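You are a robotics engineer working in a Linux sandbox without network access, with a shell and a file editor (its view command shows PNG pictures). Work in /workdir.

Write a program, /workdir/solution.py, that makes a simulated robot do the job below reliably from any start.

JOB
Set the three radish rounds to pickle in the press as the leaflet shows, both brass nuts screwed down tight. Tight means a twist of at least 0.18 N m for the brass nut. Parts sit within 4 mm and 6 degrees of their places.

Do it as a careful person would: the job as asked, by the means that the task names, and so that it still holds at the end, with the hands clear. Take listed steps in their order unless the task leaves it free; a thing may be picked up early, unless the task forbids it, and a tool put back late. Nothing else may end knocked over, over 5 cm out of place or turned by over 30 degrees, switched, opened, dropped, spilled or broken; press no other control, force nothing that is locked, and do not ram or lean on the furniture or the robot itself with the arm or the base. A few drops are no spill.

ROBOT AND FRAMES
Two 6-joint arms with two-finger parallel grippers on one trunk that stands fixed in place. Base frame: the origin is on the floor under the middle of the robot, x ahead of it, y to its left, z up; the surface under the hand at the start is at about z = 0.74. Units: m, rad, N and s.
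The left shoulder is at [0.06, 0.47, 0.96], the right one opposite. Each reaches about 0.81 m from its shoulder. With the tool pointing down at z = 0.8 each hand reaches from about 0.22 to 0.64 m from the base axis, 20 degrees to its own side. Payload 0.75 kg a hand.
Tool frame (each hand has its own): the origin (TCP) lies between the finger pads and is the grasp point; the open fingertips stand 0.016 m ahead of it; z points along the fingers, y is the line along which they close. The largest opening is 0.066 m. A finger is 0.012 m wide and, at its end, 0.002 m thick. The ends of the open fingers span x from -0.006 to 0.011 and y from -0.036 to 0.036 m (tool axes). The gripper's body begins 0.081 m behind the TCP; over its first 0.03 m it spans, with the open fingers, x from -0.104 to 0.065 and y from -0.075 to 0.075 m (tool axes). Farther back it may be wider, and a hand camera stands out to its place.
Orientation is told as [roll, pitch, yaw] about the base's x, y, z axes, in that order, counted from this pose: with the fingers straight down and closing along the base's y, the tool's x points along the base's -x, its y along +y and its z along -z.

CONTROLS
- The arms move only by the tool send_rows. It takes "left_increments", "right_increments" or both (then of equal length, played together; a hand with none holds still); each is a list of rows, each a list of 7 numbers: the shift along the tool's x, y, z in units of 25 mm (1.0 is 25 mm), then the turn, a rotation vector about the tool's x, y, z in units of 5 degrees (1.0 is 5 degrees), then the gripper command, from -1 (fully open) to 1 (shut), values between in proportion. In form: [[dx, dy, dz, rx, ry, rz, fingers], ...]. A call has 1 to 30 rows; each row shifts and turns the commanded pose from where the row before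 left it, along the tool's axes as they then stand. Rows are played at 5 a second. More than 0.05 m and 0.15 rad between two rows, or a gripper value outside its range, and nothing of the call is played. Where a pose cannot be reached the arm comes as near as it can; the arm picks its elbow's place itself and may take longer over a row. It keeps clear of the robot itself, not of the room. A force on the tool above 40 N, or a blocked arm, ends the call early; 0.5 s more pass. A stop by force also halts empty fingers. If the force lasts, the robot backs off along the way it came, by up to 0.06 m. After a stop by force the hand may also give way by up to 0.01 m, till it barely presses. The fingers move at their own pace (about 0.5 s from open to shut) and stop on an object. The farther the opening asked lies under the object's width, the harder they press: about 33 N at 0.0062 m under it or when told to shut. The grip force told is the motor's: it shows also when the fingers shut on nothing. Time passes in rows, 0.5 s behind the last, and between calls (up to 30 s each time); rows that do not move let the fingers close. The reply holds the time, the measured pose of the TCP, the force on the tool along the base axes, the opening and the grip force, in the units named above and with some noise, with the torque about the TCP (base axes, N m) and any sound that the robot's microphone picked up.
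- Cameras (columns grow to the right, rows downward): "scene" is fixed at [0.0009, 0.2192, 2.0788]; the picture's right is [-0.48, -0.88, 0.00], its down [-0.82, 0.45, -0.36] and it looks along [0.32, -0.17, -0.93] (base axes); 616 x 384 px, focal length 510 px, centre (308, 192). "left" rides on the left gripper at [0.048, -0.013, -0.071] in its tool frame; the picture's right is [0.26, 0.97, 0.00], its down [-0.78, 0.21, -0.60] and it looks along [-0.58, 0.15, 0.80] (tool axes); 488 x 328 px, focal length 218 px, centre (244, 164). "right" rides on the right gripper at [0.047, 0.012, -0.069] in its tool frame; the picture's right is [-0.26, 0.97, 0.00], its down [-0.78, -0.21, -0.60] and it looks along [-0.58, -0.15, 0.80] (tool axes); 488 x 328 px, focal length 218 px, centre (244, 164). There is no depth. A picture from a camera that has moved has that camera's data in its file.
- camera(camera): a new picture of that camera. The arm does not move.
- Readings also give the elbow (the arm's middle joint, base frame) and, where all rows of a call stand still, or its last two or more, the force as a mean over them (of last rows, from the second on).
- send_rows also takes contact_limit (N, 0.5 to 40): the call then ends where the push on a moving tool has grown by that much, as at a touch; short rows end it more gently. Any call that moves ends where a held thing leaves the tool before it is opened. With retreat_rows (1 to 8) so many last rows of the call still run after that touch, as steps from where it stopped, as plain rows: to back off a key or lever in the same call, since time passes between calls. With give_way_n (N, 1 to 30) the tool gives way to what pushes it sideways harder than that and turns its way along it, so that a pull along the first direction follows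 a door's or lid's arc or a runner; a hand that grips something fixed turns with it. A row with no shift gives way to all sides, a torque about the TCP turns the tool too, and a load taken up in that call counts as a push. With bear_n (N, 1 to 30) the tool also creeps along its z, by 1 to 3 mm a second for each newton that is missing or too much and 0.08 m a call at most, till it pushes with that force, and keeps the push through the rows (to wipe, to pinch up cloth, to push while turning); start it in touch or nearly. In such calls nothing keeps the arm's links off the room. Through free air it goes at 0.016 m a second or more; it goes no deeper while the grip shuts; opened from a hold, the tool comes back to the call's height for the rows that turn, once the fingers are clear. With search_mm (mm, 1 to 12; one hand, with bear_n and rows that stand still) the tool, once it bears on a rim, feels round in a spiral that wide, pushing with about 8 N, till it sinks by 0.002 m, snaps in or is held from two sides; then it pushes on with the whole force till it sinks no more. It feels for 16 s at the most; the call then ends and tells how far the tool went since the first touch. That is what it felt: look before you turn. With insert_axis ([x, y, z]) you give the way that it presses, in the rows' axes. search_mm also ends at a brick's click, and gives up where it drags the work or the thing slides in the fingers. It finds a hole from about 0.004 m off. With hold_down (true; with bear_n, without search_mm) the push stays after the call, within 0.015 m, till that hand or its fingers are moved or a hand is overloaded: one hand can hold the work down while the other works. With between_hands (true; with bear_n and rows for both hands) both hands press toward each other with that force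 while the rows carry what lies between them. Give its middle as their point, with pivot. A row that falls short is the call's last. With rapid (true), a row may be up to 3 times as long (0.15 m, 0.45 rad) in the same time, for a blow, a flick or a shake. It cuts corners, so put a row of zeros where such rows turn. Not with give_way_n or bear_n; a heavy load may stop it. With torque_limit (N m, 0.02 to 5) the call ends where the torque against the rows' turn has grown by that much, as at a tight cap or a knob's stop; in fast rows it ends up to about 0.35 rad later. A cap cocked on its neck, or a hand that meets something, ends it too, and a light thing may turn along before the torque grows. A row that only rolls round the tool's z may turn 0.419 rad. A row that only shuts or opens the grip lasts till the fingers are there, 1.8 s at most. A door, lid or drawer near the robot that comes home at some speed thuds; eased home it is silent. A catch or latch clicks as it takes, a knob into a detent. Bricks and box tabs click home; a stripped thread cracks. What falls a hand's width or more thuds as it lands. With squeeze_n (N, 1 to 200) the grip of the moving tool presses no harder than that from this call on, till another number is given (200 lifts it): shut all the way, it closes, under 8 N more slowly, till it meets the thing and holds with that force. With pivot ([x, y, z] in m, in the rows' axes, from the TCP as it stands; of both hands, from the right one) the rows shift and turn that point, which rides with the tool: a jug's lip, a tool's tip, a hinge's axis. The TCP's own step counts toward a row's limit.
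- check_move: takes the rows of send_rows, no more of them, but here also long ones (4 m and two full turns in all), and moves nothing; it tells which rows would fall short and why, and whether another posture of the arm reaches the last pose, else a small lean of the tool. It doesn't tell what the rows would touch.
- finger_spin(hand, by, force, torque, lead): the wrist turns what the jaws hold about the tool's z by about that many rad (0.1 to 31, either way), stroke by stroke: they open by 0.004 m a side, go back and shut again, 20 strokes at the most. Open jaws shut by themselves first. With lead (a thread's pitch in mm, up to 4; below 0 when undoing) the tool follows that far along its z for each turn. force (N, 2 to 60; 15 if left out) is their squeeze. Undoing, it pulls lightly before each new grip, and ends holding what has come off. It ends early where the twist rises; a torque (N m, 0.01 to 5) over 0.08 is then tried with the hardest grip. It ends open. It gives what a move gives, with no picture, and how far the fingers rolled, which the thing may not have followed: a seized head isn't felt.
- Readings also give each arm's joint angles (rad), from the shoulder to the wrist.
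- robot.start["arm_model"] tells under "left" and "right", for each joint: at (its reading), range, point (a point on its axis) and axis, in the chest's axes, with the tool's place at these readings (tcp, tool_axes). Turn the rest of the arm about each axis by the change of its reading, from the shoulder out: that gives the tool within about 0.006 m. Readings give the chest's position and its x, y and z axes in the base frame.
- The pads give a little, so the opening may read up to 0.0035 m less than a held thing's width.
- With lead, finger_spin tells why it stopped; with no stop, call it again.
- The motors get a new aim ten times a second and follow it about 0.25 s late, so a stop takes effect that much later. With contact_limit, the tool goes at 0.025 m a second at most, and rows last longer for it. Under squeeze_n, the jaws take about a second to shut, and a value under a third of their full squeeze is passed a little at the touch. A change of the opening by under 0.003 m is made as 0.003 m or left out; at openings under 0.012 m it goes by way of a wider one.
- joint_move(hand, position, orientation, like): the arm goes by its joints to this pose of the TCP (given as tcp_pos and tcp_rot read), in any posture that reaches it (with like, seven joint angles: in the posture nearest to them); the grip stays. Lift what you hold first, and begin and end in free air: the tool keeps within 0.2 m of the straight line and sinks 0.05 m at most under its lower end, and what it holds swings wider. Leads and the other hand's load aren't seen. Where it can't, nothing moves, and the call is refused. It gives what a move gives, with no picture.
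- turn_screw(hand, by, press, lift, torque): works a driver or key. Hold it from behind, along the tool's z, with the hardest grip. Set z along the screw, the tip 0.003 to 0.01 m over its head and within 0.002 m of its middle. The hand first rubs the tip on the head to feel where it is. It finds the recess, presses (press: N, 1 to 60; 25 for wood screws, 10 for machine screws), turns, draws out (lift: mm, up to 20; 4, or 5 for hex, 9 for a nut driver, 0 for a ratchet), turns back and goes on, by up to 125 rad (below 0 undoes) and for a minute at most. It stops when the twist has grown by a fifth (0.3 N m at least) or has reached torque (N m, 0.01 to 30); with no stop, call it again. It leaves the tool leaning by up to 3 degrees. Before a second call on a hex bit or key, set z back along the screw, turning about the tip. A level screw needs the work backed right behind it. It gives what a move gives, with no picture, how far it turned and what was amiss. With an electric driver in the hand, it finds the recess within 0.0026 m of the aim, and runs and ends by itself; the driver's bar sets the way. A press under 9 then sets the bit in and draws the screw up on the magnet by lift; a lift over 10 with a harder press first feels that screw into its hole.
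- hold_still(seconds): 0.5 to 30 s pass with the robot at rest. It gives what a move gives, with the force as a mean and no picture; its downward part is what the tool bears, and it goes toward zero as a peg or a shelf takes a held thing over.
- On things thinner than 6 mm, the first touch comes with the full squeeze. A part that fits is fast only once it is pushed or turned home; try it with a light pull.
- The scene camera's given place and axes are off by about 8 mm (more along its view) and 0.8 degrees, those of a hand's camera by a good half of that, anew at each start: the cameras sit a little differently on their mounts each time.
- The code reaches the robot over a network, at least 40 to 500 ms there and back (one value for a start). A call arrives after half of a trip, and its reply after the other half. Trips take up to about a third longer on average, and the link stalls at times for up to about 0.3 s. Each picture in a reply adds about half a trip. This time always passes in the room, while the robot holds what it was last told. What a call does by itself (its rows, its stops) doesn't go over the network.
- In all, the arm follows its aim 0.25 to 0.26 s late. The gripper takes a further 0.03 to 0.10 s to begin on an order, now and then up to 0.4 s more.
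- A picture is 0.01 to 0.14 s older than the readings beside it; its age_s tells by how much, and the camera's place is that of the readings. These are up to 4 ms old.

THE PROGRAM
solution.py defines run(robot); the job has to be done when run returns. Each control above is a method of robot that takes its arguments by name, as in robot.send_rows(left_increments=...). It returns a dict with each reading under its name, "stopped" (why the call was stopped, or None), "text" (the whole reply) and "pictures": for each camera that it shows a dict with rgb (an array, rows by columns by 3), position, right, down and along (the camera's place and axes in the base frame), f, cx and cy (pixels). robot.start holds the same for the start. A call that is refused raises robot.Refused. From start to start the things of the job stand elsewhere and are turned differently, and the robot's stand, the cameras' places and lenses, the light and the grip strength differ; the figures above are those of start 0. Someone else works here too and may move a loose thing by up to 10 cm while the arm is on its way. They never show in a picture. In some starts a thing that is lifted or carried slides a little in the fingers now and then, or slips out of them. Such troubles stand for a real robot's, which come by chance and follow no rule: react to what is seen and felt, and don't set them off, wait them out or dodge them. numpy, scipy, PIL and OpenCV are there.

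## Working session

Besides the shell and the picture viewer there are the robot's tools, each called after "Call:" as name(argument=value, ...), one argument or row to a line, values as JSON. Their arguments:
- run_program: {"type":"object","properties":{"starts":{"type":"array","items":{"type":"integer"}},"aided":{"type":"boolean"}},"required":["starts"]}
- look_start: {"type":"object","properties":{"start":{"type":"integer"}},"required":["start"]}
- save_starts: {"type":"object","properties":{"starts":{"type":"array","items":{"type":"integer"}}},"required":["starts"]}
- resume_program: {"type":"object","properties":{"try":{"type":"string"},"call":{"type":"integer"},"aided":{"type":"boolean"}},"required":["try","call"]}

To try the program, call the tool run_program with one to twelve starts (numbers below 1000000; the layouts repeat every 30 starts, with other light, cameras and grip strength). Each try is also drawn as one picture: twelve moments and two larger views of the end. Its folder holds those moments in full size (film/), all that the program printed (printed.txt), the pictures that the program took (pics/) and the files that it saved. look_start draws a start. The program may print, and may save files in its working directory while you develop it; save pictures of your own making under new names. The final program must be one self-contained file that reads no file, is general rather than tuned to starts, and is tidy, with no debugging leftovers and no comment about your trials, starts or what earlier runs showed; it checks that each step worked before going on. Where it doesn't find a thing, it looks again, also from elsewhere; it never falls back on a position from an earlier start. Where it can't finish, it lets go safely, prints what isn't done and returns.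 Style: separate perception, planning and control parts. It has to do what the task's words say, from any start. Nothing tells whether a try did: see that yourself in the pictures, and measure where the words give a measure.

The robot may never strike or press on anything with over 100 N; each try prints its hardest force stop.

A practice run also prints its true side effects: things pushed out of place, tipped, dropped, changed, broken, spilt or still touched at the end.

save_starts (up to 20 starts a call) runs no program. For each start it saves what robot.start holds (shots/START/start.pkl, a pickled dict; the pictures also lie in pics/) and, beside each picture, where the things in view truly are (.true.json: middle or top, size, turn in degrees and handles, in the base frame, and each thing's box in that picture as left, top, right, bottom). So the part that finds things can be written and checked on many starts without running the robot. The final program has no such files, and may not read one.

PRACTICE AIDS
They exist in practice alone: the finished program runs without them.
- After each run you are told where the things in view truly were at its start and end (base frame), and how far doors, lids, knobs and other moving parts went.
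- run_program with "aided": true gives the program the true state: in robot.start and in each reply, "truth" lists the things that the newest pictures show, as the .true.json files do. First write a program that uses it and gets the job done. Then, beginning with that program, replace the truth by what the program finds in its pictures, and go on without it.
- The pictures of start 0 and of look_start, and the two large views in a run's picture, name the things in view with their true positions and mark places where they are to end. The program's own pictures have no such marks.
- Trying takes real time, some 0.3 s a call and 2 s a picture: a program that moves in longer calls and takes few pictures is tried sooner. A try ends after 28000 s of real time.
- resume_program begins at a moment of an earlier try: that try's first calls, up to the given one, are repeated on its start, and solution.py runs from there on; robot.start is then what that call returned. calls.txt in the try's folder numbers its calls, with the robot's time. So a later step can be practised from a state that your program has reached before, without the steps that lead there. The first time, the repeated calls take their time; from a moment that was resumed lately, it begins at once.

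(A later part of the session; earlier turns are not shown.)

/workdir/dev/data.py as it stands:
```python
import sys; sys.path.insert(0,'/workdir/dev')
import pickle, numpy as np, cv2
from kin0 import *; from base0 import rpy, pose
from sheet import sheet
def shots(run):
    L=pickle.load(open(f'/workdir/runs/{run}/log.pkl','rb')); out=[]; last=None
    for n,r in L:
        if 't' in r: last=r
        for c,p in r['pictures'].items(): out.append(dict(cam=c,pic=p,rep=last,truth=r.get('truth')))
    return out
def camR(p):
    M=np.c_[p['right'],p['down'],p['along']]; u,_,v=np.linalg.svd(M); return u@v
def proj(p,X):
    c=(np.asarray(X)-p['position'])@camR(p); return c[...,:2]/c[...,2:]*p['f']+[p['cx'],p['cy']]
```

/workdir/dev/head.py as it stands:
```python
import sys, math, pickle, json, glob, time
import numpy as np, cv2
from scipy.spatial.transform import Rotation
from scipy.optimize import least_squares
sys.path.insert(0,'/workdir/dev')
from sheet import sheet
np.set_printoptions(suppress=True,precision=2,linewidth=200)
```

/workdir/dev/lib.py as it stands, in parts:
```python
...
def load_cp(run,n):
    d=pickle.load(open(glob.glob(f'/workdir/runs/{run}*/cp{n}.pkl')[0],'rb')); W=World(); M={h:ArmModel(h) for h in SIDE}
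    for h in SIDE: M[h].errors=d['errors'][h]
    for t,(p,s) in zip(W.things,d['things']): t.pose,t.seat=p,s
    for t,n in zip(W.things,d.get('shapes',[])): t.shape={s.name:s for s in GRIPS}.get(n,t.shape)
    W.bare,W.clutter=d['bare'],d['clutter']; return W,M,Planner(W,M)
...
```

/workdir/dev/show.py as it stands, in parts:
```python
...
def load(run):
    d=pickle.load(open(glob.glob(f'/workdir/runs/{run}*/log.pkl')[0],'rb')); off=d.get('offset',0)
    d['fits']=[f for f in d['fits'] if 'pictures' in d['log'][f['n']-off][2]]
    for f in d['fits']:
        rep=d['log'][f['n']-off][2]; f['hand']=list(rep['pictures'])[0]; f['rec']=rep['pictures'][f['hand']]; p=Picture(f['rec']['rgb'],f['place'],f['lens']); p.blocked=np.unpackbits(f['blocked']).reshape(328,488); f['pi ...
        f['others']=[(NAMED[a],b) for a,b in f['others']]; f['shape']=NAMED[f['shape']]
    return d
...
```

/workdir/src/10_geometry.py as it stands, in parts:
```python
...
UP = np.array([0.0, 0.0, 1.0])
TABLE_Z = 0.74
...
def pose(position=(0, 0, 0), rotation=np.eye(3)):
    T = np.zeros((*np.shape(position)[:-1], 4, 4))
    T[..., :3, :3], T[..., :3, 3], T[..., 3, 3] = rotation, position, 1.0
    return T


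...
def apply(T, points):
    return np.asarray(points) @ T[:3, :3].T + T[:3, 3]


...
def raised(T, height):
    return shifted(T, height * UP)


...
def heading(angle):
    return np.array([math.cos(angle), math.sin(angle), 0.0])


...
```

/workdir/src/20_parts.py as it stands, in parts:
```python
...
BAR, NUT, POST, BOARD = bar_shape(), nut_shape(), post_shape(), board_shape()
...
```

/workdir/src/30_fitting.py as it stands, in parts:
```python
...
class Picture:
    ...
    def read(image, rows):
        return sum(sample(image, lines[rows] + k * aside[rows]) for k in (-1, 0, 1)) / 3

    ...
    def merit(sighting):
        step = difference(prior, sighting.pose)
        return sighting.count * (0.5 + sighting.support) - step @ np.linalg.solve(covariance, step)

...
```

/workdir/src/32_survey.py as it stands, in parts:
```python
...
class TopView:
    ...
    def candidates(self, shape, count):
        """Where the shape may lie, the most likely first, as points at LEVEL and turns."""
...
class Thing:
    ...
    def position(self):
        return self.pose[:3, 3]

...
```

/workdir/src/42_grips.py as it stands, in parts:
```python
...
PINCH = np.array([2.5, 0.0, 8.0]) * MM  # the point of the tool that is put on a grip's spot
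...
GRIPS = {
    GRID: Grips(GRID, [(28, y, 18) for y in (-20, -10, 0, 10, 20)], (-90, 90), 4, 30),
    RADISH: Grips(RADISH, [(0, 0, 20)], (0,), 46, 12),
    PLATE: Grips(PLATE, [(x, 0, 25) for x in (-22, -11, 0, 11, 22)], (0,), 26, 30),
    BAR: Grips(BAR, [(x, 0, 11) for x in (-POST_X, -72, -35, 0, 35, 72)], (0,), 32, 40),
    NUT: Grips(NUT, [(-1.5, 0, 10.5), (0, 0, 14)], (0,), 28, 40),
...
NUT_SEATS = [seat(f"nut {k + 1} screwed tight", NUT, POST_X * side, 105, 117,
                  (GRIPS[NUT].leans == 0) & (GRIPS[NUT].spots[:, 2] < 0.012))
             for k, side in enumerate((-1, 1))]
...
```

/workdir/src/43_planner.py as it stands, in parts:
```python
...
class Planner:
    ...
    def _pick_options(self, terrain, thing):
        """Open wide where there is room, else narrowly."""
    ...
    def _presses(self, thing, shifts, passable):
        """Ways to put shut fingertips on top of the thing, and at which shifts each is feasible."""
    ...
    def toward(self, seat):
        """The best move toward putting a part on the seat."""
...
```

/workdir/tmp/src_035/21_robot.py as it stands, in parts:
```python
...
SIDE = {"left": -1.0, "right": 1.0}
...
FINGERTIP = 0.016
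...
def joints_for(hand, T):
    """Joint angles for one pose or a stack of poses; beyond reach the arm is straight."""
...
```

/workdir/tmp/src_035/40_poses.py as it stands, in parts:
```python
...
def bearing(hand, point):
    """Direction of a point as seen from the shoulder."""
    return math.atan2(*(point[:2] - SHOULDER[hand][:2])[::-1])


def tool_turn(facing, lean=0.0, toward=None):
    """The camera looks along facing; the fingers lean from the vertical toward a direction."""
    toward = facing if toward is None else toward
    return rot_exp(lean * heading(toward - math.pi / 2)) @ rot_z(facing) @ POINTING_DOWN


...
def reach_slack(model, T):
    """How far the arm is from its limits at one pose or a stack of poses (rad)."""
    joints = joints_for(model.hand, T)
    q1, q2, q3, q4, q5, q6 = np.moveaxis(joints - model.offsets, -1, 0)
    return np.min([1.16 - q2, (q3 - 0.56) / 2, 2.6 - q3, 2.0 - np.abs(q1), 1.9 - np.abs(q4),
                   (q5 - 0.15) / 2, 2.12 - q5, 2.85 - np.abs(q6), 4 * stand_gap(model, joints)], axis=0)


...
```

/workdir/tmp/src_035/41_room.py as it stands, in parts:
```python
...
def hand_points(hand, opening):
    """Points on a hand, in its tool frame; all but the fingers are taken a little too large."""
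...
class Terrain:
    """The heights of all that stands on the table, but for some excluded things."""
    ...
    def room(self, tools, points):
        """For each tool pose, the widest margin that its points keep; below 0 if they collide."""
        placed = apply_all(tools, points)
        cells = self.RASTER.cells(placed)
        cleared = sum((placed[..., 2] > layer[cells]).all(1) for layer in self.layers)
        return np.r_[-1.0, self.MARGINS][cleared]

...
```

View /workdir/tmp/a.png

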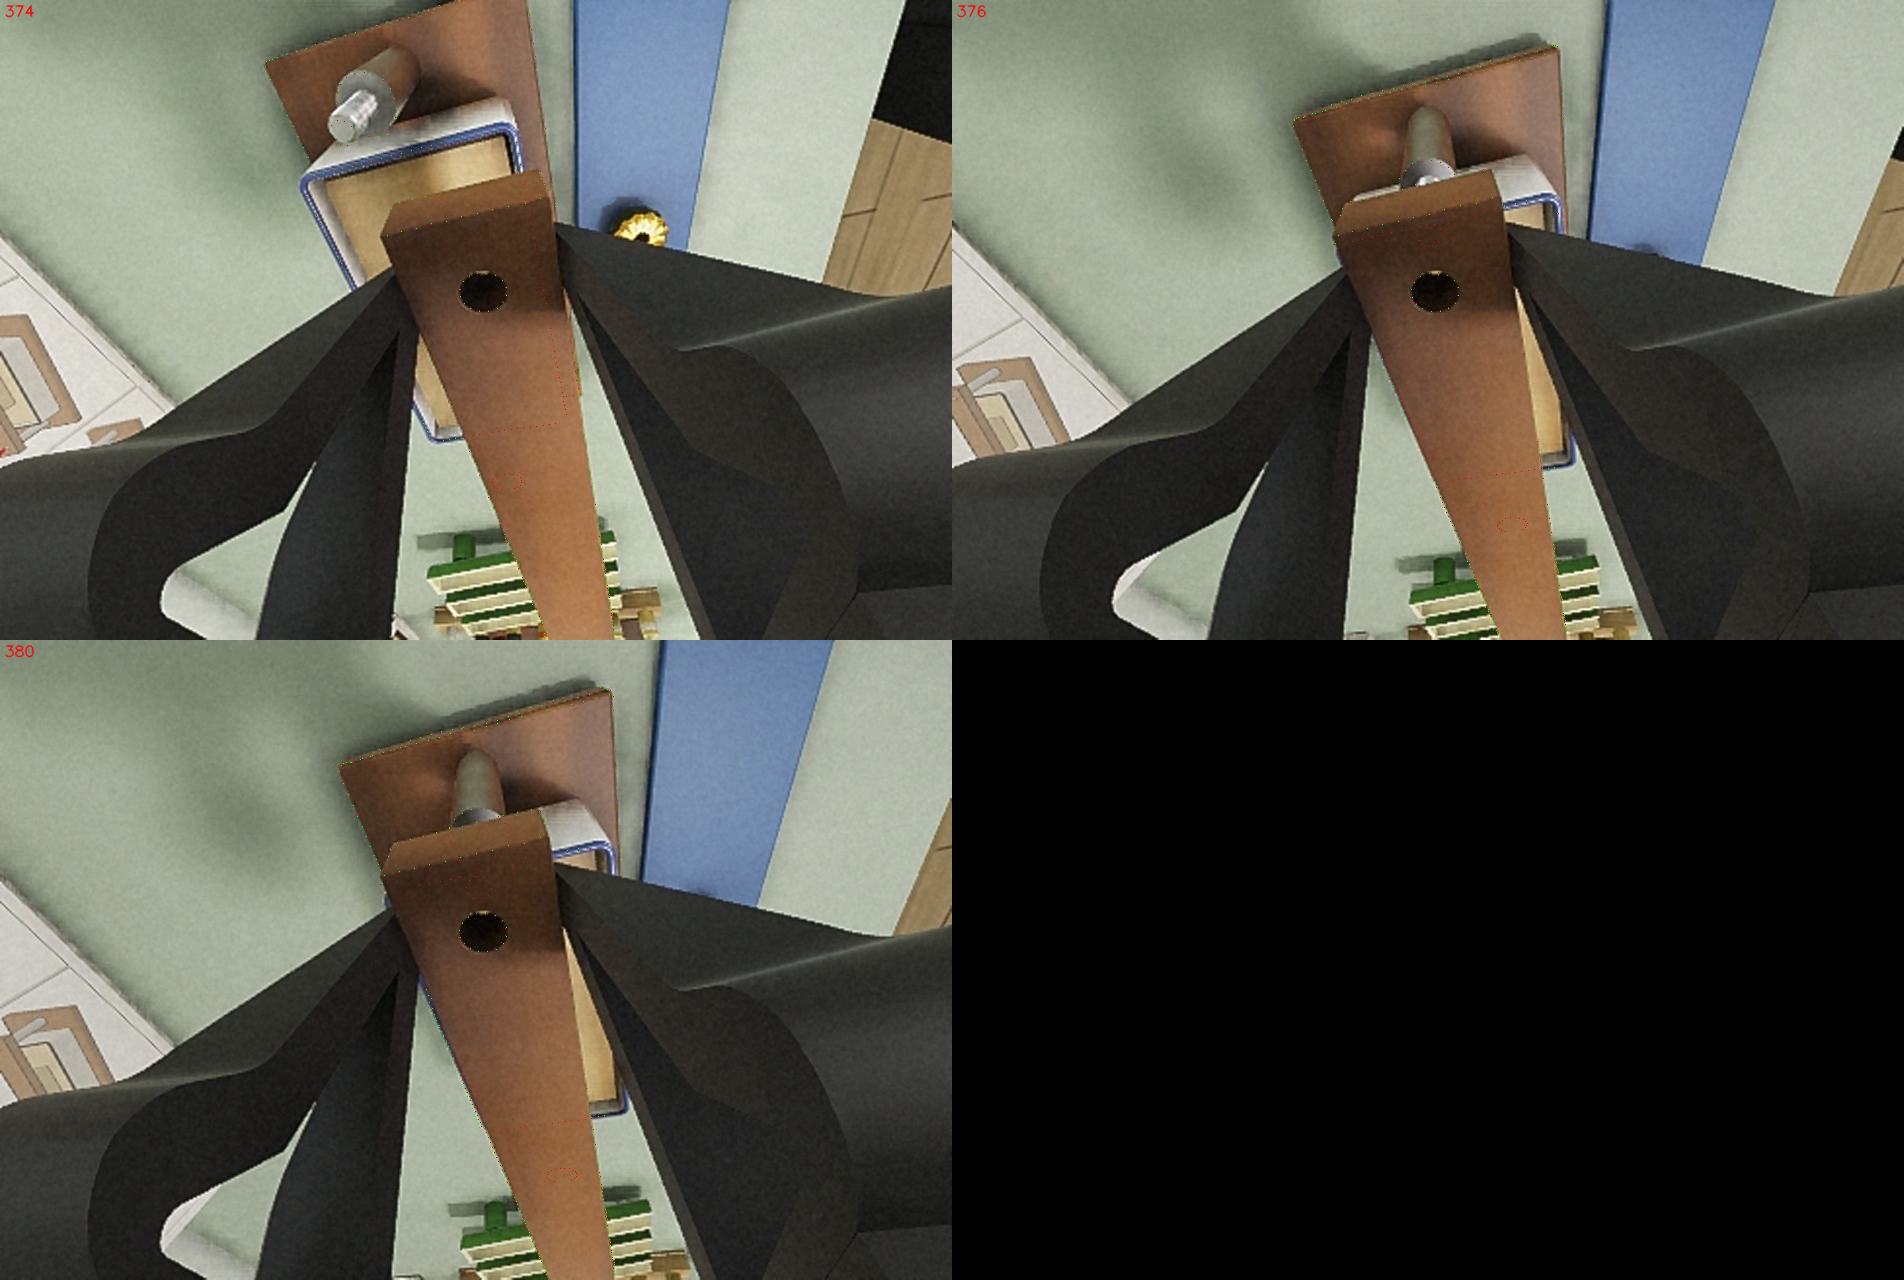

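```bash
cd /workdir && cat dev/p1.py dev/lib.py | head -80; ls runs/046_start19/*.pkl; grep -n "^\[\(33[0-9]\|340\) " runs/046_start19/dev.txt | cut -c1-200 | head -20; cat src/42_grips.py | sed -n 28,79p; cat src/40_poses.py
```

```text
exec(open('/workdir/dev/lib.py').read())
from lay import layout
def true_world(s):
    W=World(); R=TopView.RASTER; c=np.zeros(R.shape,np.uint8); pts=R.points(0)
    for t in layout(s):
        T=flat_pose(*t['centre'][:2],math.radians(t['yaw']),t['centre'][2]-t['size'][2]/2)
        if t['name'] in SH:
            th=next((x for x in W.things if x.shape is SH[t['name']] and x.pose is None),None)
            if th: th.pose=T; T[2,3]=TABLE_Z+(0.006 if T[2,3]>.7445 else 0.003 if T[2,3]>.7415 else 0)
        else: cv2.fillConvexPoly(c,R.hull(apply(T,np.array([[1,1,0],[1,-1,0],[-1,1,0],[-1,-1,0]])*(np.array(t['size'])/2+.006))),1)
    c[(pts[...,0]>.715)&(np.abs(pts[...,1]+.02)<.19)]=1
    d=cv2.distanceTransform(c,cv2.DIST_L2,3)*R.cell
    W.clutter=c*(TABLE_Z+.06+np.where(pts[...,0]>.7,1.4,.3)*d); W.bare=(c==0)&(pts[...,0]>.25); return W
def lean_of(G): return round(math.degrees(math.asin(G[2,0]*-1)))
def play(s,seed=0,shake=False):
    W=true_world(s); rng=np.random.default_rng(seed+s); M={h:ArmModel(h) for h in SIDE}
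    for m in M.values(): m.errors[:6]=rng.normal(size=6)*np.radians([1,.8,1,3,2,3])
    P=Planner(W,M); out=[]; t0=time.time(); W.tub.pose[2,3]=TABLE_Z; W.place(W.tub,W.tub.pose)
    def do(m):
        if isinstance(m,Carry):
            out.append(f"{m.thing.shape.name[:3]}{'' if m.seat else '>'}{m.hand[0].upper()}{lean_of(m.grip)}({m.merit:.1f})"); m.thing.pose=m.target
            if m.seat: m.thing.seat=inverse(W.tub.pose)@m.target
            else: m.thing.stopovers+=1
        elif isinstance(m,Slide): out.append(f"slide-{m.thing.shape.name[:3]}{m.hand[0].upper()}{round(math.degrees(math.acos(-m.press[2,2])))}{(m.shift[:2]*100).round().astype(int)}"); m.thing.pose=shifted(m.thing.pose,m.shift)
        else:
            out.append(f"drag{m.hand[0].upper()}{lean_of(m.grip)}{(m.shift[:2]*1e3).round().astype(int)}"); a=(W.tub.pose@m.post)[:3,3]+m.shift; b=(W.tub.pose@inverse(m.post))[:3,3]; u=unit(a-b)*np.sign(m.post[0,3])
            W.place(W.tub,flat_pose(*(a-u*m.post[0,3])[:2],math.atan2(u[1],u[0])))
    for st in [GRID_SEAT,*RADISH_SEATS,PLATE_SEAT,BAR_SEAT,*NUT_SEATS]:
        for k in range(14):
            ths=P.candidates(st)
            if shake and k==0:
                t=ths[0]; te=Terrain(W,t); c=shifted(flat_pose(*t.position[:2],yaw_of(t.pose)),np.c_[rng.uniform(-.07,.07,(200,2)),np.zeros(200)]); c=c[(te.crowding(t.shape,c,.005)==0)&(c[:,0,3]<.68)]
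                if len(c): t.pose=c[0]
            m=P.next_move(st)
            if m is None: out.append('FAIL:'+st.name); t=ths[0]; t.seat=st.pose; t.pose=W.tub.pose@st.pose; break
            do(m)
            if getattr(m,'seat',None): break
        else: out.append('LOOP')
    print(s,*out,f'{time.time()-t0:.0f}s',flush=True)
if __name__=='__main__':
    for s in eval(sys.argv[1]): play(s,shake=len(sys.argv)>2)
import os; os.environ.setdefault('OMP_NUM_THREADS','1')
exec(open('/workdir/dev/head.py').read())
for _f in sorted(glob.glob('/workdir/src/*.py')): exec(compile(open(_f).read(),_f,'exec'))
from data import shots
def mkshot(s):
    h=s['cam']; return Shot(h,s['pic']['rgb'],told_lens(s['pic']),joints_for(h,read_pose(s['rep'],h)),s['rep'][h+'_opening'])
SH={'press tub':TUB,'drain grid':GRID,'radish round':RADISH,'pressing plate':PLATE,'cross bar':BAR,'brass nut':NUT,'small cutting board':BOARD}
def truth(things):
    return [(SH[t['name']],flat_pose(*t['centre'][:2],math.radians(t['yaw']),t['centre'][2]-t['size'][2]/2)) for t in things if t['name'] in SH]
def start_truth(s): return truth(json.load(open(f'/workdir/shots/{s%30}/pics/000_scene.true.json'))['things'])
def overlay(pic,items,z=1,im=None):
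    if im is None:
        im=cv2.resize(np.ascontiguousarray(pic.rgb[:,:,::-1]).astype(np.uint8),None,fx=z,fy=z,interpolation=cv2.INTER_CUBIC)
    P=lambda u:tuple(np.round((u+.5)*z-.5).clip(-1e4,1e4).astype(int))
    for shape,T,m in items:
        for u in pic.project(T,shape.point[visible_edges(pic,shape,T,())[0]]): cv2.circle(im,P(u),0 if z<2 else 1,(0,0,255),-1)
        if m is not None:
            for u in m.pixel: cv2.circle(im,P(u),0 if z<2 else 1,(255,0,255) if shape is GRID else (0,255,0),-1)
    return im
def load_cp(run,n):
    d=pickle.load(open(glob.glob(f'/workdir/runs/{run}*/cp{n}.pkl')[0],'rb')); W=World(); M={h:ArmModel(h) for h in SIDE}
    for h in SIDE: M[h].errors=d['errors'][h]
    for t,(p,s) in zip(W.things,d['things']): t.pose,t.seat=p,s
    for t,n in zip(W.things,d.get('shapes',[])): t.shape={s.name:s for s in GRIPS}.get(n,t.shape)
    W.bare,W.clutter=d['bare'],d['clutter']; return W,M,Planner(W,M)
np.set_printoptions(suppress=True,precision=2,linewidth=200)
runs/046_start19/cp113.pkl
runs/046_start19/cp155.pkl
runs/046_start19/cp198.pkl
runs/046_start19/cp221.pkl
runs/046_start19/cp24.pkl
runs/046_start19/cp259.pkl
runs/046_start19/cp284.pkl
runs/046_start19/cp331.pkl
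runs/046_start19/cp340.pkl
runs/046_start19/cp358.pkl
runs/046_start19/cp396.pkl
runs/046_start19/cp418.pkl
runs/046_start19/cp42.pkl
runs/046_start19/cp463.pkl
runs/046_start19/cp69.pkl
runs/046_start19/cp88.pkl
runs/046_start19/log.pkl
184:[331 603s]    fit tub 0.99/109 [-0.5 -0.5 -0.7] [ 0.  -0.5 -0.1] err [ 5.5  5.9 -1.1] yaw 0.8 tilt 0.5/0
185:[331 603s]    fit radis 0.95/68 [2.7 0.1 0.1] [ 0. -0.  0.] err [ 4.7  5.7 -0.6] yaw 0.0 tilt 0.5/0
186:[331 603s]   SEAT est [2.7 0.1 0.1] true [(array([ 2.1, -1.9, 27.5]), 0), (array([-56. ,  -0.9,  27.5]), 0), (array([59.1,  0.1, 27.5]), 0)]
187:[331 603s] CARRY nut right lean 40 merit 3.6 [615.7 -81.5] -> [390. -10.]
188:[335 623s]    fit nut 0.05/3 [ 4.9 -9.9  2.7] [-0. -0. -0.] err [-36.3 -22.2   1.5] yaw 0.0 tilt 0.0/0
189:[335 623s]    fit uptur 0.25/26 [ 11.7 -10.6   9.7] [ 0. -0.  0.] err [-32.2 -16.7   9.7] yaw 0.0 tilt 0.0/0
190:[335 623s]    fit nut 0.30/19 [ 10.4 -14.    7.9] [ 0. -0.  0.] err [-30.  -19.5   6.6] yaw 0.0 tilt 0.0/0
191:[335 623s] SETBACK the nut is not where it was
192:[340 634s] SLIDE plate left 33 [693.6  78.4] [-90. 110.]
        self.width, self.squeeze = width * MM, squeeze


GRIPS = {
    GRID: Grips(GRID, [(28, y, 18) for y in (-20, -10, 0, 10, 20)], (-90, 90), 4, 30),
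    RADISH: Grips(RADISH, [(0, 0, 20)], (0,), 46, 12),
    PLATE: Grips(PLATE, [(x, 0, 25) for x in (-22, -11, 0, 11, 22)], (0,), 26, 30),
    BAR: Grips(BAR, [(x, 0, 11) for x in (-POST_X, -72, -35, 0, 35, 72)], (0,), 32, 40),
    NUT: Grips(NUT, [(-1.5, 0, 10.5), (0, 0, 14)], (0,), 28, 40),
    UPTURNED_NUT: Grips(UPTURNED_NUT, [(0, 0, 12.5), (0, 0, 10.5)], (0,), 28, 40),
    FALLEN_NUT: Grips(FALLEN_NUT, [(-2, 0, 14)], (0, 180), 28, 40),
    POST: Grips(POST, [(0, 0, 50), (0, 0, 77)], (0,), 18, 40),
}


def tipped(shape):
    """The pose over a spot at which a nut touches down, once the hand has swung from its steepest lean."""
    T = pose(rotation=rot_y(math.radians(80)))
    corners = apply(T, shape.corners)
    return shifted(T, -np.r_[corners[:, :2].mean(0), corners[:, 2].min()])


# A seat lies along the tub's axes; a part enters it from so high, and styles tells which grips do.
Seat = namedtuple("Seat", "name shape pose entry styles")


def seat(name, shape, x, z, entry, styles=True):
    return Seat(name, shape, pose(np.array([x, 0, z]) * MM), (entry - z) * MM, styles)


GRID_SEAT = seat("the grid in the tub", GRID, 0, 22, 66)
RADISH_SEATS = [seat(f"a radish round in bay {k + 2}", RADISH, 56 * k, 27, 66) for k in (0, -1, 1)]
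PLATE_SEAT = seat("the plate on the rounds", PLATE, 0, 49, 66)
BAR_SEAT = seat("the bar on the posts", BAR, 0, 89, 117,
                (GRIPS[BAR].leans >= 0) & (GRIPS[BAR].spots[:, 0] < -0.1))
NUT_SEATS = [seat(f"nut {k + 1} screwed tight", NUT, POST_X * side, 105, 117,
                  (GRIPS[NUT].leans == 0) & (GRIPS[NUT].spots[:, 2] < 0.012))
             for k, side in enumerate((-1, 1))]
SEATS = [GRID_SEAT, *RADISH_SEATS, PLATE_SEAT, BAR_SEAT, *NUT_SEATS]


def fills(thing, seat):
    """Whether the thing was seen to sit right; the margin grows toward the 4 mm allowed, try by try."""
    if thing.shape is not seat.shape or thing.seat is None:
        return False
    gap = (thing.seat - seat.pose)[:3, 3]
    return (np.linalg.norm(gap[:2]) < min(0.0025 + 0.0005 * thing.attempts, 0.0045)
            and abs(gap[2]) < 0.006 and tilt_of(thing.seat) < math.radians(5))


def open_seats(world):
    return [seat for seat in SEATS if not any(fills(thing, seat) for thing in world.things)]


# ======================================================================================
# Planning: poses that a hand can reach
# ======================================================================================

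def bearing(hand, point):
    """Direction of a point as seen from the shoulder."""
    return math.atan2(*(point[:2] - SHOULDER[hand][:2])[::-1])


def tool_turn(facing, lean=0.0, toward=None):
    """The camera looks along facing; the fingers lean from the vertical toward a direction."""
    toward = facing if toward is None else toward
    return rot_exp(lean * heading(toward - math.pi / 2)) @ rot_z(facing) @ POINTING_DOWN


def stand_gap(model, joints):
    """How far the hand keeps from the robot's stand at these true joint angles."""
    middles = apply_all(forward(model.hand, joints - model.offsets), HAND_BALLS[:, :3])
    return (np.maximum(middles[..., 0] - STAND_FRONT, middles[..., 2] - STAND_TOP) - HAND_BALLS[:, 3]).min(-1)


def reach_slack(model, T):
    """How far the arm is from its limits at one pose or a stack of poses (rad)."""
    joints = joints_for(model.hand, T)
    q1, q2, q3, q4, q5, q6 = np.moveaxis(joints - model.offsets, -1, 0)
    return np.min([1.16 - q2, (q3 - 0.56) / 2, 2.6 - q3, 2.0 - np.abs(q1), 1.9 - np.abs(q4),
                   (q5 - 0.15) / 2, 2.12 - q5, 2.85 - np.abs(q6), 4 * stand_gap(model, joints)], axis=0)


def within_reach(model, T):
    """T, drawn back toward the shoulder as far as the elbow needs."""
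    while (joints_for(model.hand, T) - model.offsets)[2] < 0.62:
        T = shifted(T, -0.003 * heading(bearing(model.hand, wrist_of(T))))
    return T


def park_pose(hand):
    position = np.array([0.27, -0.60 * SIDE[hand], 1.05])
    return pose(position, tool_turn(0.0))


def view_pose(hand, point, swing, lean, distance):
    """A tool pose whose camera sees the point beside the fingertips."""
    outward = bearing(hand, point)
    R = tool_turn(outward + SIDE[hand] * swing, lean, outward)
    sight = unit([-0.3, -0.1 * SIDE[hand], 1.0])
    return pose(point - R @ (CAMERA_MOUNT[hand][:3, 3] + distance * sight), R)


def easing(length):
    """Shares of a way that is so many rows long, with the last rows slowing down."""
    left = np.r_[np.arange(math.ceil(length - 0.6) - 1, -1, -1) + 0.6, 0.15]
    return np.r_[1 - left[left < length] / max(length, 1e-6), 1.0]


def straight_path(hand, start, goal, pace):
    step = difference(start, goal)
    length = max(np.linalg.norm(step[:3]) / pace, np.linalg.norm(step[3:]) / (4 * pace))
    return [joints_for(hand, blend(start, goal, share)) for share in easing(length)]


def joint_path(start, goal, pace):
    length = max(np.linalg.norm((goal - start)[:3]) * 0.5 / pace,
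                 np.linalg.norm((goal - start)[3:]) / (3.5 * pace))
    return [start + share * (goal - start) for share in easing(length)]
```

View /workdir/runs/046_start19/film.png

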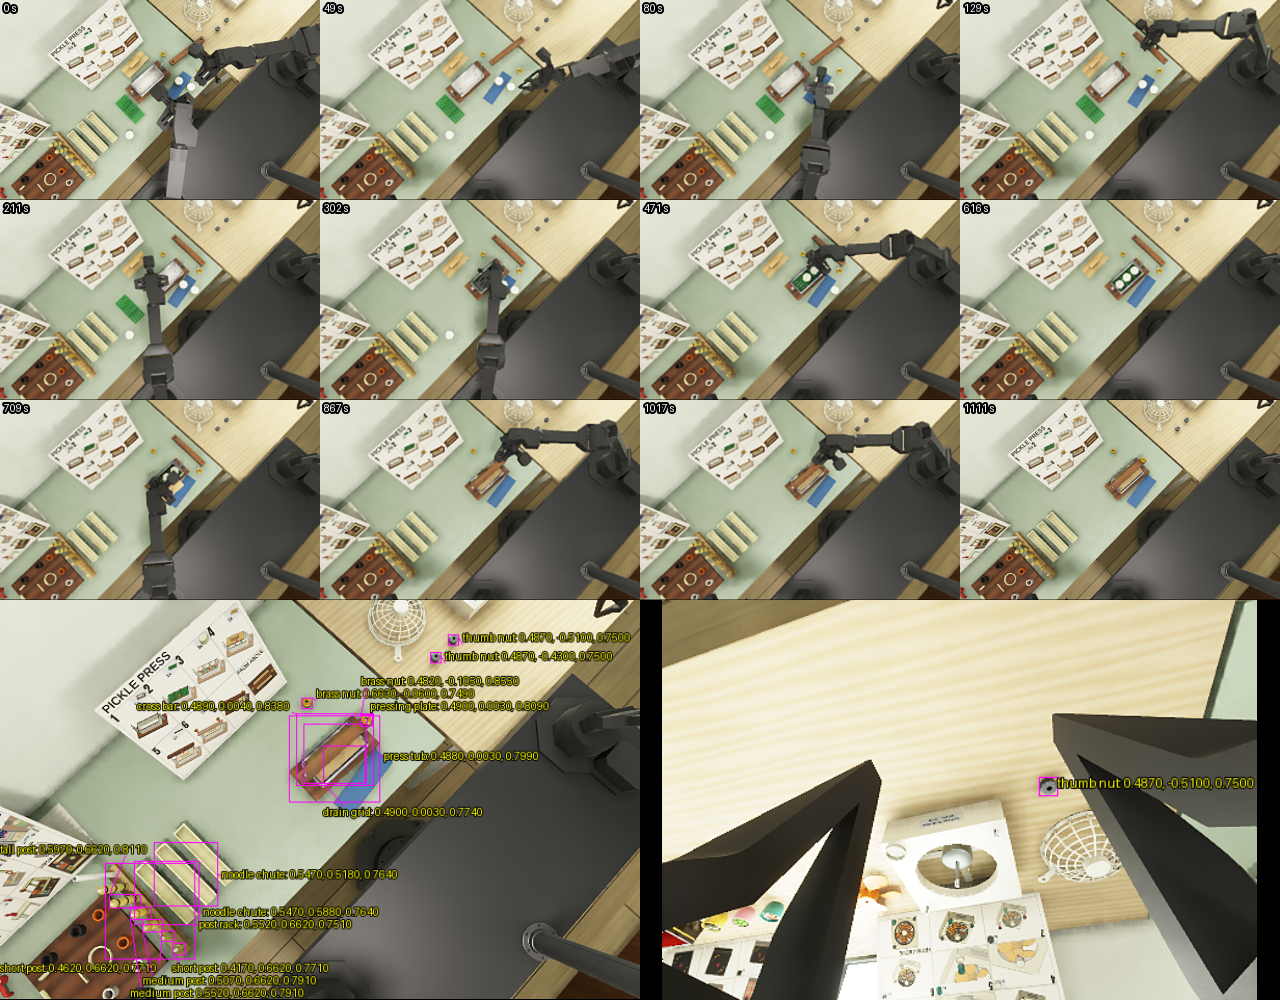

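```bash
cd /workdir && cat > /tmp/q.py <<'E'
exec(open('/workdir/dev/lib.py').read())
for n in (340,463):
    W,M,P=load_cp('046_start19',n)
    print([(t.shape.name,t.position.round(3)) for t in W.things if t.pose is not None])
    for s in NUT_SEATS:
        t0=time.time(); c=P.candidates(s); m=P.toward(s); print(n,s.name,c[0].position,type(m).__name__,m and (m.hand,getattr(m,'merit',None),getattr(m,'shift',None)),time.time()-t0)
    th=P.candidates(NUT_SEATS[1])[0]
    for th in [t for t in W.things if t.kind is NUT]:
        te=Terrain(W,th); print(th.position,[p.merit.max(1) for p,_ in P._pick_options(te,th)])
        pr,fe=P._presses(th,np.zeros((1,3)),np.ones(1,bool)); print(len(pr),fe.sum())
        print([ (h,[round(float(reach_slack(M[h],th.pose@GRIPS[NUT].turns@g).max()),2) for g in GRIPS[NUT].poses[-4:]]) for h in SIDE])
E
python /tmp/q.py; sed -n 24,30p src/42_grips.py; cat src/41_room.py
```

```text
[('tub', array([0.49, 0.01, 0.74])), ('cutting board', array([0.39, 0.  , 0.74])), ('grid', array([0.49, 0.01, 0.76])), ('plate', array([0.69, 0.08, 0.74])), ('bar', array([ 0.53, -0.2 ,  0.74])), ('radish round', array([ 0.49, -0.04,  0.77])), ('radish round', array([0.49, 0.01, 0.77])), ('radish round', array([0.5 , 0.07, 0.77])), ('nut', array([ 0.67, -0.05,  0.74])), ('nut', array([ 0.4 , -0.16,  0.74]))]
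340 nut 1 screwed tight [ 0.39 -0.16  0.74] Carry ('right', np.float64(4.547790544039955), None) 0.12292098999023438
340 nut 2 screwed tight [ 0.67 -0.05  0.74] NoneType None 2.2558298110961914
[ 0.67 -0.05  0.74] [array([-inf, -inf]), array([-inf, -inf])]
233 0
[('left', [-0.23, -0.24, -0.25, -0.27]), ('right', [-0.23, -0.24, -0.26, -0.12])]
[ 0.39 -0.16  0.74] [array([1.5 , 2.57]), array([0.9 , 1.97])]
234 82
[('left', [-0.24, -0.08, -0.0, 0.04]), ('right', [0.43, 0.42, 0.42, 0.41])]
[('tub', array([0.49, 0.01, 0.74])), ('cutting board', array([0.39, 0.  , 0.74])), ('grid', array([0.49, 0.01, 0.76])), ('plate', array([0.49, 0.01, 0.79])), ('bar', array([0.49, 0.01, 0.83])), ('radish round', array([ 0.49, -0.04,  0.77])), ('radish round', array([0.49, 0.01, 0.77])), ('radish round', array([0.5 , 0.07, 0.77])), ('nut', array([ 0.67, -0.05,  0.74])), ('nut', array([ 0.4 , -0.16,  0.74]))]
463 nut 1 screwed tight [ 0.39 -0.16  0.74] Carry ('right', np.float64(4.547777159453684), None) 0.09578394889831543
463 nut 2 screwed tight [ 0.67 -0.05  0.74] NoneType None 2.5583748817443848
[ 0.67 -0.05  0.74] [array([-inf, -inf]), array([-inf, -inf])]
233 0
[('left', [-0.23, -0.24, -0.25, -0.27]), ('right', [-0.23, -0.24, -0.26, -0.12])]
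[ 0.39 -0.16  0.74] [array([1.5 , 2.57]), array([0.9 , 1.97])]
234 73
[('left', [-0.24, -0.08, -0.0, 0.04]), ('right', [0.43, 0.42, 0.42, 0.41])]
        self.leans = np.array([lean for _, _, lean in styles])
        self.costs = 0.6 * self.leans ** 2 + 8 * np.linalg.norm(self.spots[:, :2], axis=1)
        self.turns = np.array([turn_pose(yaw) for yaw in
                               np.arange(0, 6.28, shape.symmetry or math.pi / 12)])
        self.width, self.squeeze = width * MM, squeeze




# ======================================================================================
# Planning: the room that a hand needs
# ======================================================================================

def box_points(low, high, spacing):
    """Points on the faces of a box."""
    axes = [np.linspace(a, b, 2 + int((b - a) / spacing)) for a, b in zip(low, high)]
    points = np.array(list(itertools.product(*axes)))
    return points[((points == low) | (points == high)).any(1)]


@functools.lru_cache(maxsize=None)
def hand_points(hand, opening):
    """Points on a hand, in its tool frame; all but the fingers are taken a little too large."""
    points = []
    for behind_tip in (0, 5, 10, 16, 22, 29, 36, 44, 53, 62, 72):
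        flare = max(behind_tip - 44, 0) * 0.4
        for x in np.linspace(-4 - 0.172 * behind_tip - flare, 9 + 0.243 * behind_tip + flare / 4, 4):
            for y in opening / MM / 2 + np.array([0, min(1.7 + 0.455 * behind_tip, 24)]):
                points += [(x, y, 16 - behind_tip), (x, -y, 16 - behind_tip)]
    camera_y = CAMERA_MOUNT[hand][1, 3] / MM
    rail = box_points((-32, -79, -100), (32, 79, -66), 13)
    camera = box_points((34, camera_y - 16, -100), (66, camera_y + 16, -54), 13)
    housing = box_points((-119, -29, -139), (-32, 29, -80), 15)
    wrist = [circle(84, 14)[0] - depth * UP for depth in range(115, 220, 20)]
    return np.vstack([points, rail, camera, housing, *wrist]) * MM


def underside_points(shape):
    half = shape.size / 2
    if not shape.symmetry:
        return np.vstack([circle(shape.size[0], 16)[0], circle(half[0], 6)[0]])
    return box_points((-half[0], -half[1], 0), (half[0], half[1], 0), 0.009)


def moving_points(arm):
    """Points on the open hand and under what it holds."""
    points = hand_points(arm.hand, FULL_OPENING)
    return np.vstack([points, apply(arm.hold, underside_points(arm.load.shape))]) if arm.load else points


class Terrain:
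    """The heights of all that stands on the table, but for some excluded things."""

    RASTER = Raster(0.001)
    MARGINS = (0.0, 0.002, 0.004, 0.007, 0.012)

    def __init__(self, world, *excluded):
        solids = [apply(T, corners) for shape, T in world.others(*excluded)
                  for corners in shape.footprints]
        heights = np.full(self.RASTER.shape, TABLE_Z, np.float32)
        for corners in sorted(solids, key=lambda corners: corners[:, 2].max()):
            cv2.fillConvexPoly(heights, self.RASTER.hull(corners), corners[:, 2].max())
        self.heights = np.maximum(heights, self.RASTER.resampled(world.clutter))
        self.bare = self.RASTER.resampled(world.bare) > 0
        self.layers = [cv2.dilate(self.heights, self.RASTER.disc(m)) for m in self.MARGINS]

    def reserve(self, points):
        """Nothing is to be put down within the hull of these points."""
        self.bare = cv2.fillConvexPoly(self.bare.astype(np.uint8), self.RASTER.hull(points), 0) > 0

    def room(self, tools, points):
        """For each tool pose, the widest margin that its points keep; below 0 if they collide."""
        placed = apply_all(tools, points)
        cells = self.RASTER.cells(placed)
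        cleared = sum((placed[..., 2] > layer[cells]).all(1) for layer in self.layers)
        return np.r_[-1.0, self.MARGINS][cleared]

    def crowding(self, shape, poses, margin):
        """For each pose of a thing, how much of it lacks this margin of free, level ground."""
        free = (self.bare & (np.abs(self.heights - poses[0, 2, 3]) < 0.003)).astype(np.uint8)
        gaps = cv2.distanceTransform(free, cv2.DIST_L2, 3) * self.RASTER.cell
        cells = self.RASTER.cells(apply_all(poses, underside_points(shape)))
        return np.maximum(1 - gaps[cells] / margin, 0).sum(1)


def route(model, terrain, points, start, goal, pace):
    """Joint angles that lead from start to goal, up and over whatever lies between."""
    for level in np.arange(min(start[2, 3], goal[2, 3]), 1.1, 0.015):
        ends = [T if T[2, 3] >= level else within_reach(model, raised(T, level - T[2, 3]))
                for T in (start, goal)]
        first, last = joints_for(model.hand, np.array(ends))
        joints = np.linspace(first, last, 40)
        room = terrain.room(raised(forward(model.hand, joints), -0.018), points)
        if room.min() >= Terrain.MARGINS[-1] and stand_gap(model, joints).min() > 0:
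            break
    path = joint_path(first, last, pace)
    if ends[0] is not start:
        path = straight_path(model.hand, start, ends[0], 0.6 * pace) + path
    if ends[1] is not goal:
        path += straight_path(model.hand, ends[1], goal, 0.6 * pace)
    return path


def vantage(world, arm, thing, near, focus):
    """The tool pose, turned like near and not far from it, that tells best where the thing is.

    The focus is the pose, along the thing's axes, that matters the most.
    """
    offsets = np.array(list(itertools.product(*[np.arange(-0.12, 0.13, 0.03)] * 2, (0.02, 0.045, 0.08, 0.13))))
    tools = shifted(near, offsets)
    room = Terrain(world, arm.load).room(raised(tools, -0.015), moving_points(arm))
    usable = (reach_slack(arm.model, tools) > 0.01) & (room >= Terrain.MARGINS[-1])
    picture, shape = arm.blank_picture(), thing.shape
    stiffness = np.linalg.inv(resting_doubt(shape, 6, 4))

    def cost(k):
        picture.place = tools[k] @ arm.model.mount
        others = world.others(thing, arm.load) + ([(arm.load.shape, tools[k] @ arm.hold)] if arm.load else [])
        index = telling_edges(picture, shape, thing.pose, others)
        if len(index) < 20:
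            return np.inf
        J = edge_jacobian(picture, thing.pose, shape.point[index],
                          edge_frames(picture, shape, thing.pose, index)[1])
        variance = np.diag(carried(np.linalg.inv(J.T @ J / 9 + stiffness), np.eye(4), focus))
        doubt = math.sqrt(variance[:2].sum() + bool(shape.symmetry) * variance[5] * 0.1 ** 2)
        return doubt + 0.012 * np.linalg.norm(offsets[k] - 0.035 * UP) + 0.05 / len(index)

    return tools[min(np.flatnonzero(usable), key=cost)] if usable.any() else raised(near, 0.045)
```

```bash
cd /workdir && cat src/21_robot.py | sed -n 1,90p; cat > /tmp/q.py <<'E'
exec(open('/workdir/dev/lib.py').read())
W,M,P=load_cp('046_start19',340)
th=P.candidates(NUT_SEATS[1])[0]; print(th.position, M['right'].offsets)
around=Terrain(W,th); itself=Terrain(W,*(t for t in W.things if t is not th))
for lean,swing in [(40,0),(47,0),(50,0),(53,0),(56,0),(47,60),(47,-60),(47,30),(47,-30),(52,20),(52,-20)]:
    hand='right'
    point=th.position+.0155*UP-.003*heading(bearing(hand,th.position))
    R=tool_turn(bearing(hand,point)+math.radians(swing),math.radians(lean),bearing(hand,point))
    press=pose(point-R@[PINCH[0],0,FINGERTIP],R); press=raised(press,np.abs(R[2,:2])@[.0065,.0022])
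    print(lean,swing,[ (joints_for(hand,raised(press,h))-M[hand].offsets).round(2) for h in(-.012,.03)],around.room(raised(press,.003)[None],hand_points(hand,0.)),itself.room(raised(press,.003)[None],hand_points(hand,0.)), apply(press,hand_points(hand,0.))[:,2].min()-TABLE_Z)
E
python /tmp/q.py; python - <<'E'
import pickle
d=pickle.load(open('/workdir/shots/19/start.pkl','rb'))
print([ (j['range']) for j in d['arm_model']['right']['joints']] if 'joints' in d['arm_model']['right'] else d['arm_model']['right'])
E
```

```text
# ======================================================================================
# Models: the arms, the grippers and their cameras
# ======================================================================================

SIDE = {"left": -1.0, "right": 1.0}
SHOULDER = {hand: np.array([0.06, -0.47 * side, 0.96]) for hand, side in SIDE.items()}
UPPER_ARM, ELBOW_SET, FOREARM, HAND_LENGTH = 0.3, 0.06, 0.3, 0.2
POINTING_DOWN = np.diag([-1.0, 1.0, -1.0])
FULL_OPENING = 0.066
FINGERTIP = 0.016


def camera_mount(position_mm, right, along):
    right, along = unit(right), unit(along)
    down = unit(np.cross(along, right))
    return pose(np.array(position_mm) * MM, np.c_[np.cross(down, along), down, along])


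CAMERA_MOUNT = {
    "left": camera_mount((48.0, -12.8, -71.6), (0.256, 0.967, 0), (-0.577, 0.153, 0.803)),
    "right": camera_mount((48.0, 12.8, -71.6), (-0.256, 0.967, 0), (-0.577, -0.153, 0.803)),
}

# Two convex hulls that cover a finger; y counts outward from its pad.
FINGER_HULLS = [
    np.array([[8, 1.5, 19.4], [-3.2, 1.5, 19.4], [26, 1.5, -55], [26, 23, -55],
              [-16, 1.5, -55], [-16, 23, -55]]) * MM,
    np.array([[-3, 4, -15], [-2, 22, -26], [25, 2, -46], [27, 25, -46], [29, 2, -51],
              [29, 21, -70], [-29, 8, -53], [-30, 26, -66]]) * MM,
]
# The robot keeps the hand, taken as these balls (middle and radius), off its own stand.
HAND_BALLS = np.array([[0, 31, -9, 30], [0, -31, -9, 30], [0, 34, -65, 48], [0, -34, -65, 48],
                       [-84, 0, -123, 43], [55, 0, -87, 19]]) * MM
STAND_FRONT, STAND_TOP = 0.177, 0.833


def forward(hand, q):
    """Pose of the tool at the six joint angles, or at a stack of them."""
    s, q = SIDE[hand], np.moveaxis(q, -1, 0)
    R = rot_z(s * q[0]) @ rot_y(q[1])
    position = SHOULDER[hand] + R @ [ELBOW_SET, 0.0, UPPER_ARM]
    R = R @ rot_y(q[2])
    position = position + FOREARM * R[..., 2]
    R = R @ rot_z(s * q[3]) @ rot_y(q[4]) @ rot_z(s * q[5])
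    return pose(position + HAND_LENGTH * R[..., 2], R)


def wrist_of(T):
    return T[..., :3, 3] - HAND_LENGTH * T[..., :3, 2]


def joints_for(hand, T):
    """Joint angles for one pose or a stack of poses; beyond reach the arm is straight."""
    x, y, z = np.moveaxis(wrist_of(T) - SHOULDER[hand], -1, 0)
    upper, offset = math.hypot(UPPER_ARM, ELBOW_SET), math.atan2(ELBOW_SET, UPPER_ARM)
    cosine = (x * x + y * y + z * z - upper ** 2 - FOREARM ** 2) / (2 * upper * FOREARM)
    bend = np.arccos(np.clip(cosine, -1, 1))
    q1 = np.arctan2(y, x)
    q2 = (np.arctan2(np.hypot(x, y), z) - offset
          - np.arctan2(FOREARM * np.sin(bend), upper + FOREARM * np.cos(bend)))
    q3 = bend + offset
    c1, s1, c2, s2 = np.cos(q1), np.sin(q1), np.cos(q2 + q3), np.sin(q2 + q3)
    M = matrices([[c1 * c2, s1 * c2, -s2], [-s1, c1, 0 * c1], [c1 * s2, s1 * s2, c2]]) @ T[..., :3, :3]
    q4 = np.arctan2(M[..., 1, 2], M[..., 0, 2])
    q5 = np.arccos(np.clip(M[..., 2, 2], -1, 1))
    q6 = np.arctan2(M[..., 2, 1], -M[..., 2, 0])
    s = SIDE[hand]
    return np.stack([s * q1, q2, q3, s * q4, q5, s * q6], axis=-1)


def read_pose(reply, hand):
    turn = Rotation.from_euler("xyz", reply[hand + "_tcp_rot"]).as_matrix()
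    return pose(reply[hand + "_tcp_pos"], turn @ POINTING_DOWN)


def finger_shape(opening):
    """Three edges of each finger that stand against the background, in the tool frame."""
    shape = Shape("fingers", 0)
    run = np.linspace(3, 32, 14)[:, None]
    for side in (-1, 1):
        pad = side * (opening / MM / 2 + 1.57)
        front, back = np.array([7.83, pad - side * 0.75, 19.4]), np.array([-3.18, pad, 19.4])
        for points, way, outward in (
                (front + run * [0.243, side * 0.299, -1], (0.243, side * 0.299, -1), (1, side, 0.3)),
                (back + run * [-0.172, 0, -1], (-0.172, 0, -1), (-1, -side, 0.3)),
                (back + np.linspace(2, 9, 6)[:, None] * [1, 0, 0], (1, 0, 0), (0, -side, 1))):
            shape.line(points, unit(way), -UP, unit(outward), "dark", MARK)
    return shape.finish()
[ 0.67 -0.05  0.74] [ 0.01  0.01 -0.01 -0.01 -0.05  0.  ]
40 0 [array([ 0.58,  1.3 ,  0.48,  0.01,  0.71, -0.  ]), array([ 0.58,  1.22,  0.52,  0.01,  0.76, -0.  ])] [0.01] [0.01] 0.015499999999999958
47 0 [array([ 0.58,  1.2 ,  0.76,  0.01,  0.41, -0.  ]), array([ 0.58,  1.11,  0.8 ,  0.01,  0.46, -0.  ])] [0.01] [0.01] 0.015499999999999958
50 0 [array([ 0.58,  1.17,  0.84,  0.01,  0.3 , -0.  ]), array([ 0.58,  1.08,  0.87,  0.01,  0.36, -0.  ])] [0.01] [0.01] 0.015499999999999958
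53 0 [array([ 0.58,  1.16,  0.9 ,  0.01,  0.2 , -0.  ]), array([ 0.58,  1.07,  0.94,  0.01,  0.26, -0.  ])] [0.] [0.01] 0.012104827547947616
56 0 [array([ 0.58,  1.15,  0.95,  0.01,  0.11, -0.  ]), array([ 0.58,  1.06,  0.99,  0.01,  0.16, -0.  ])] [0.] [0.01] 0.0073883616073148195
47 60 [array([ 0.59,  1.2 ,  0.77, -0.  ,  0.4 , -1.04]), array([ 0.59,  1.11,  0.8 , -0.  ,  0.45, -1.04])] [-1.] [0.01] 0.014370414007398247
47 -60 [array([0.58, 1.2 , 0.77, 0.01, 0.4 , 1.03]), array([0.58, 1.11, 0.8 , 0.01, 0.45, 1.03])] [0.01] [0.01] 0.014370414007398247
47 30 [array([ 0.59,  1.19,  0.76,  0.  ,  0.41, -0.52]), array([ 0.59,  1.11,  0.8 ,  0.  ,  0.46, -0.52])] [-1.] [0.01] 0.015682838425404744
47 -30 [array([0.58, 1.19, 0.76, 0.01, 0.41, 0.51]), array([0.58, 1.11, 0.8 , 0.01, 0.46, 0.51])] [0.01] [0.01] 0.015682838425404744
52 20 [array([ 0.59,  1.16,  0.88,  0.  ,  0.24, -0.35]), array([ 0.59,  1.07,  0.92,  0.  ,  0.29, -0.35])] [-1.] [0.01] 0.009219379874044198
52 -20 [array([0.58, 1.16, 0.88, 0.01, 0.24, 0.34]), array([0.58, 1.07, 0.92, 0.01, 0.29, 0.34])] [0.] [0.01] 0.01563475777544543
{'at': [0.94806, 0.48066, 0.0, 1.04161, 0.00017, 1.64131, 0.94126], 'range': [[-3.05433, 3.05433], [-1.81514, 1.22173], [0.0, 0.0], [0.03491, 3.10669], [-3.05433, 3.05433], [-1.8326, 2.19911], [-3.05433, 3.05433]], 'point': [[0.06, -0.47, -0.0481], [0.06, -0.47, 0.0], [0.06, -0.47, 0.0], [0.1717, -0.3144, 0.2385], [0.2882, -0.1522, 0.2481], [0.3465, -0.071, 0.253], [0.3451, -0.0729, 0.1482]], 'axis': [[0.0, 0.0, 1.0], [-0.8123, 0.5833, 0.0], [0.0, 0.0, 0.0], [-0.8123, 0.5833, 0.0], [0.5826, 0.8113, 0.0483], [-0.8123, 0.5833, 0.0002], [-0.0131, -0.0179, -0.9998]], 'slides': [False, False, False, False, False, False, False], 'tcp': [0.344, -0.0746, 0.0533], 'tool_axes': [[-0.9999, -0.0058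, 0.0124], [-0.006, 0.9998, -0.0178], [-0.0123, -0.0179, -0.9998]]}
```

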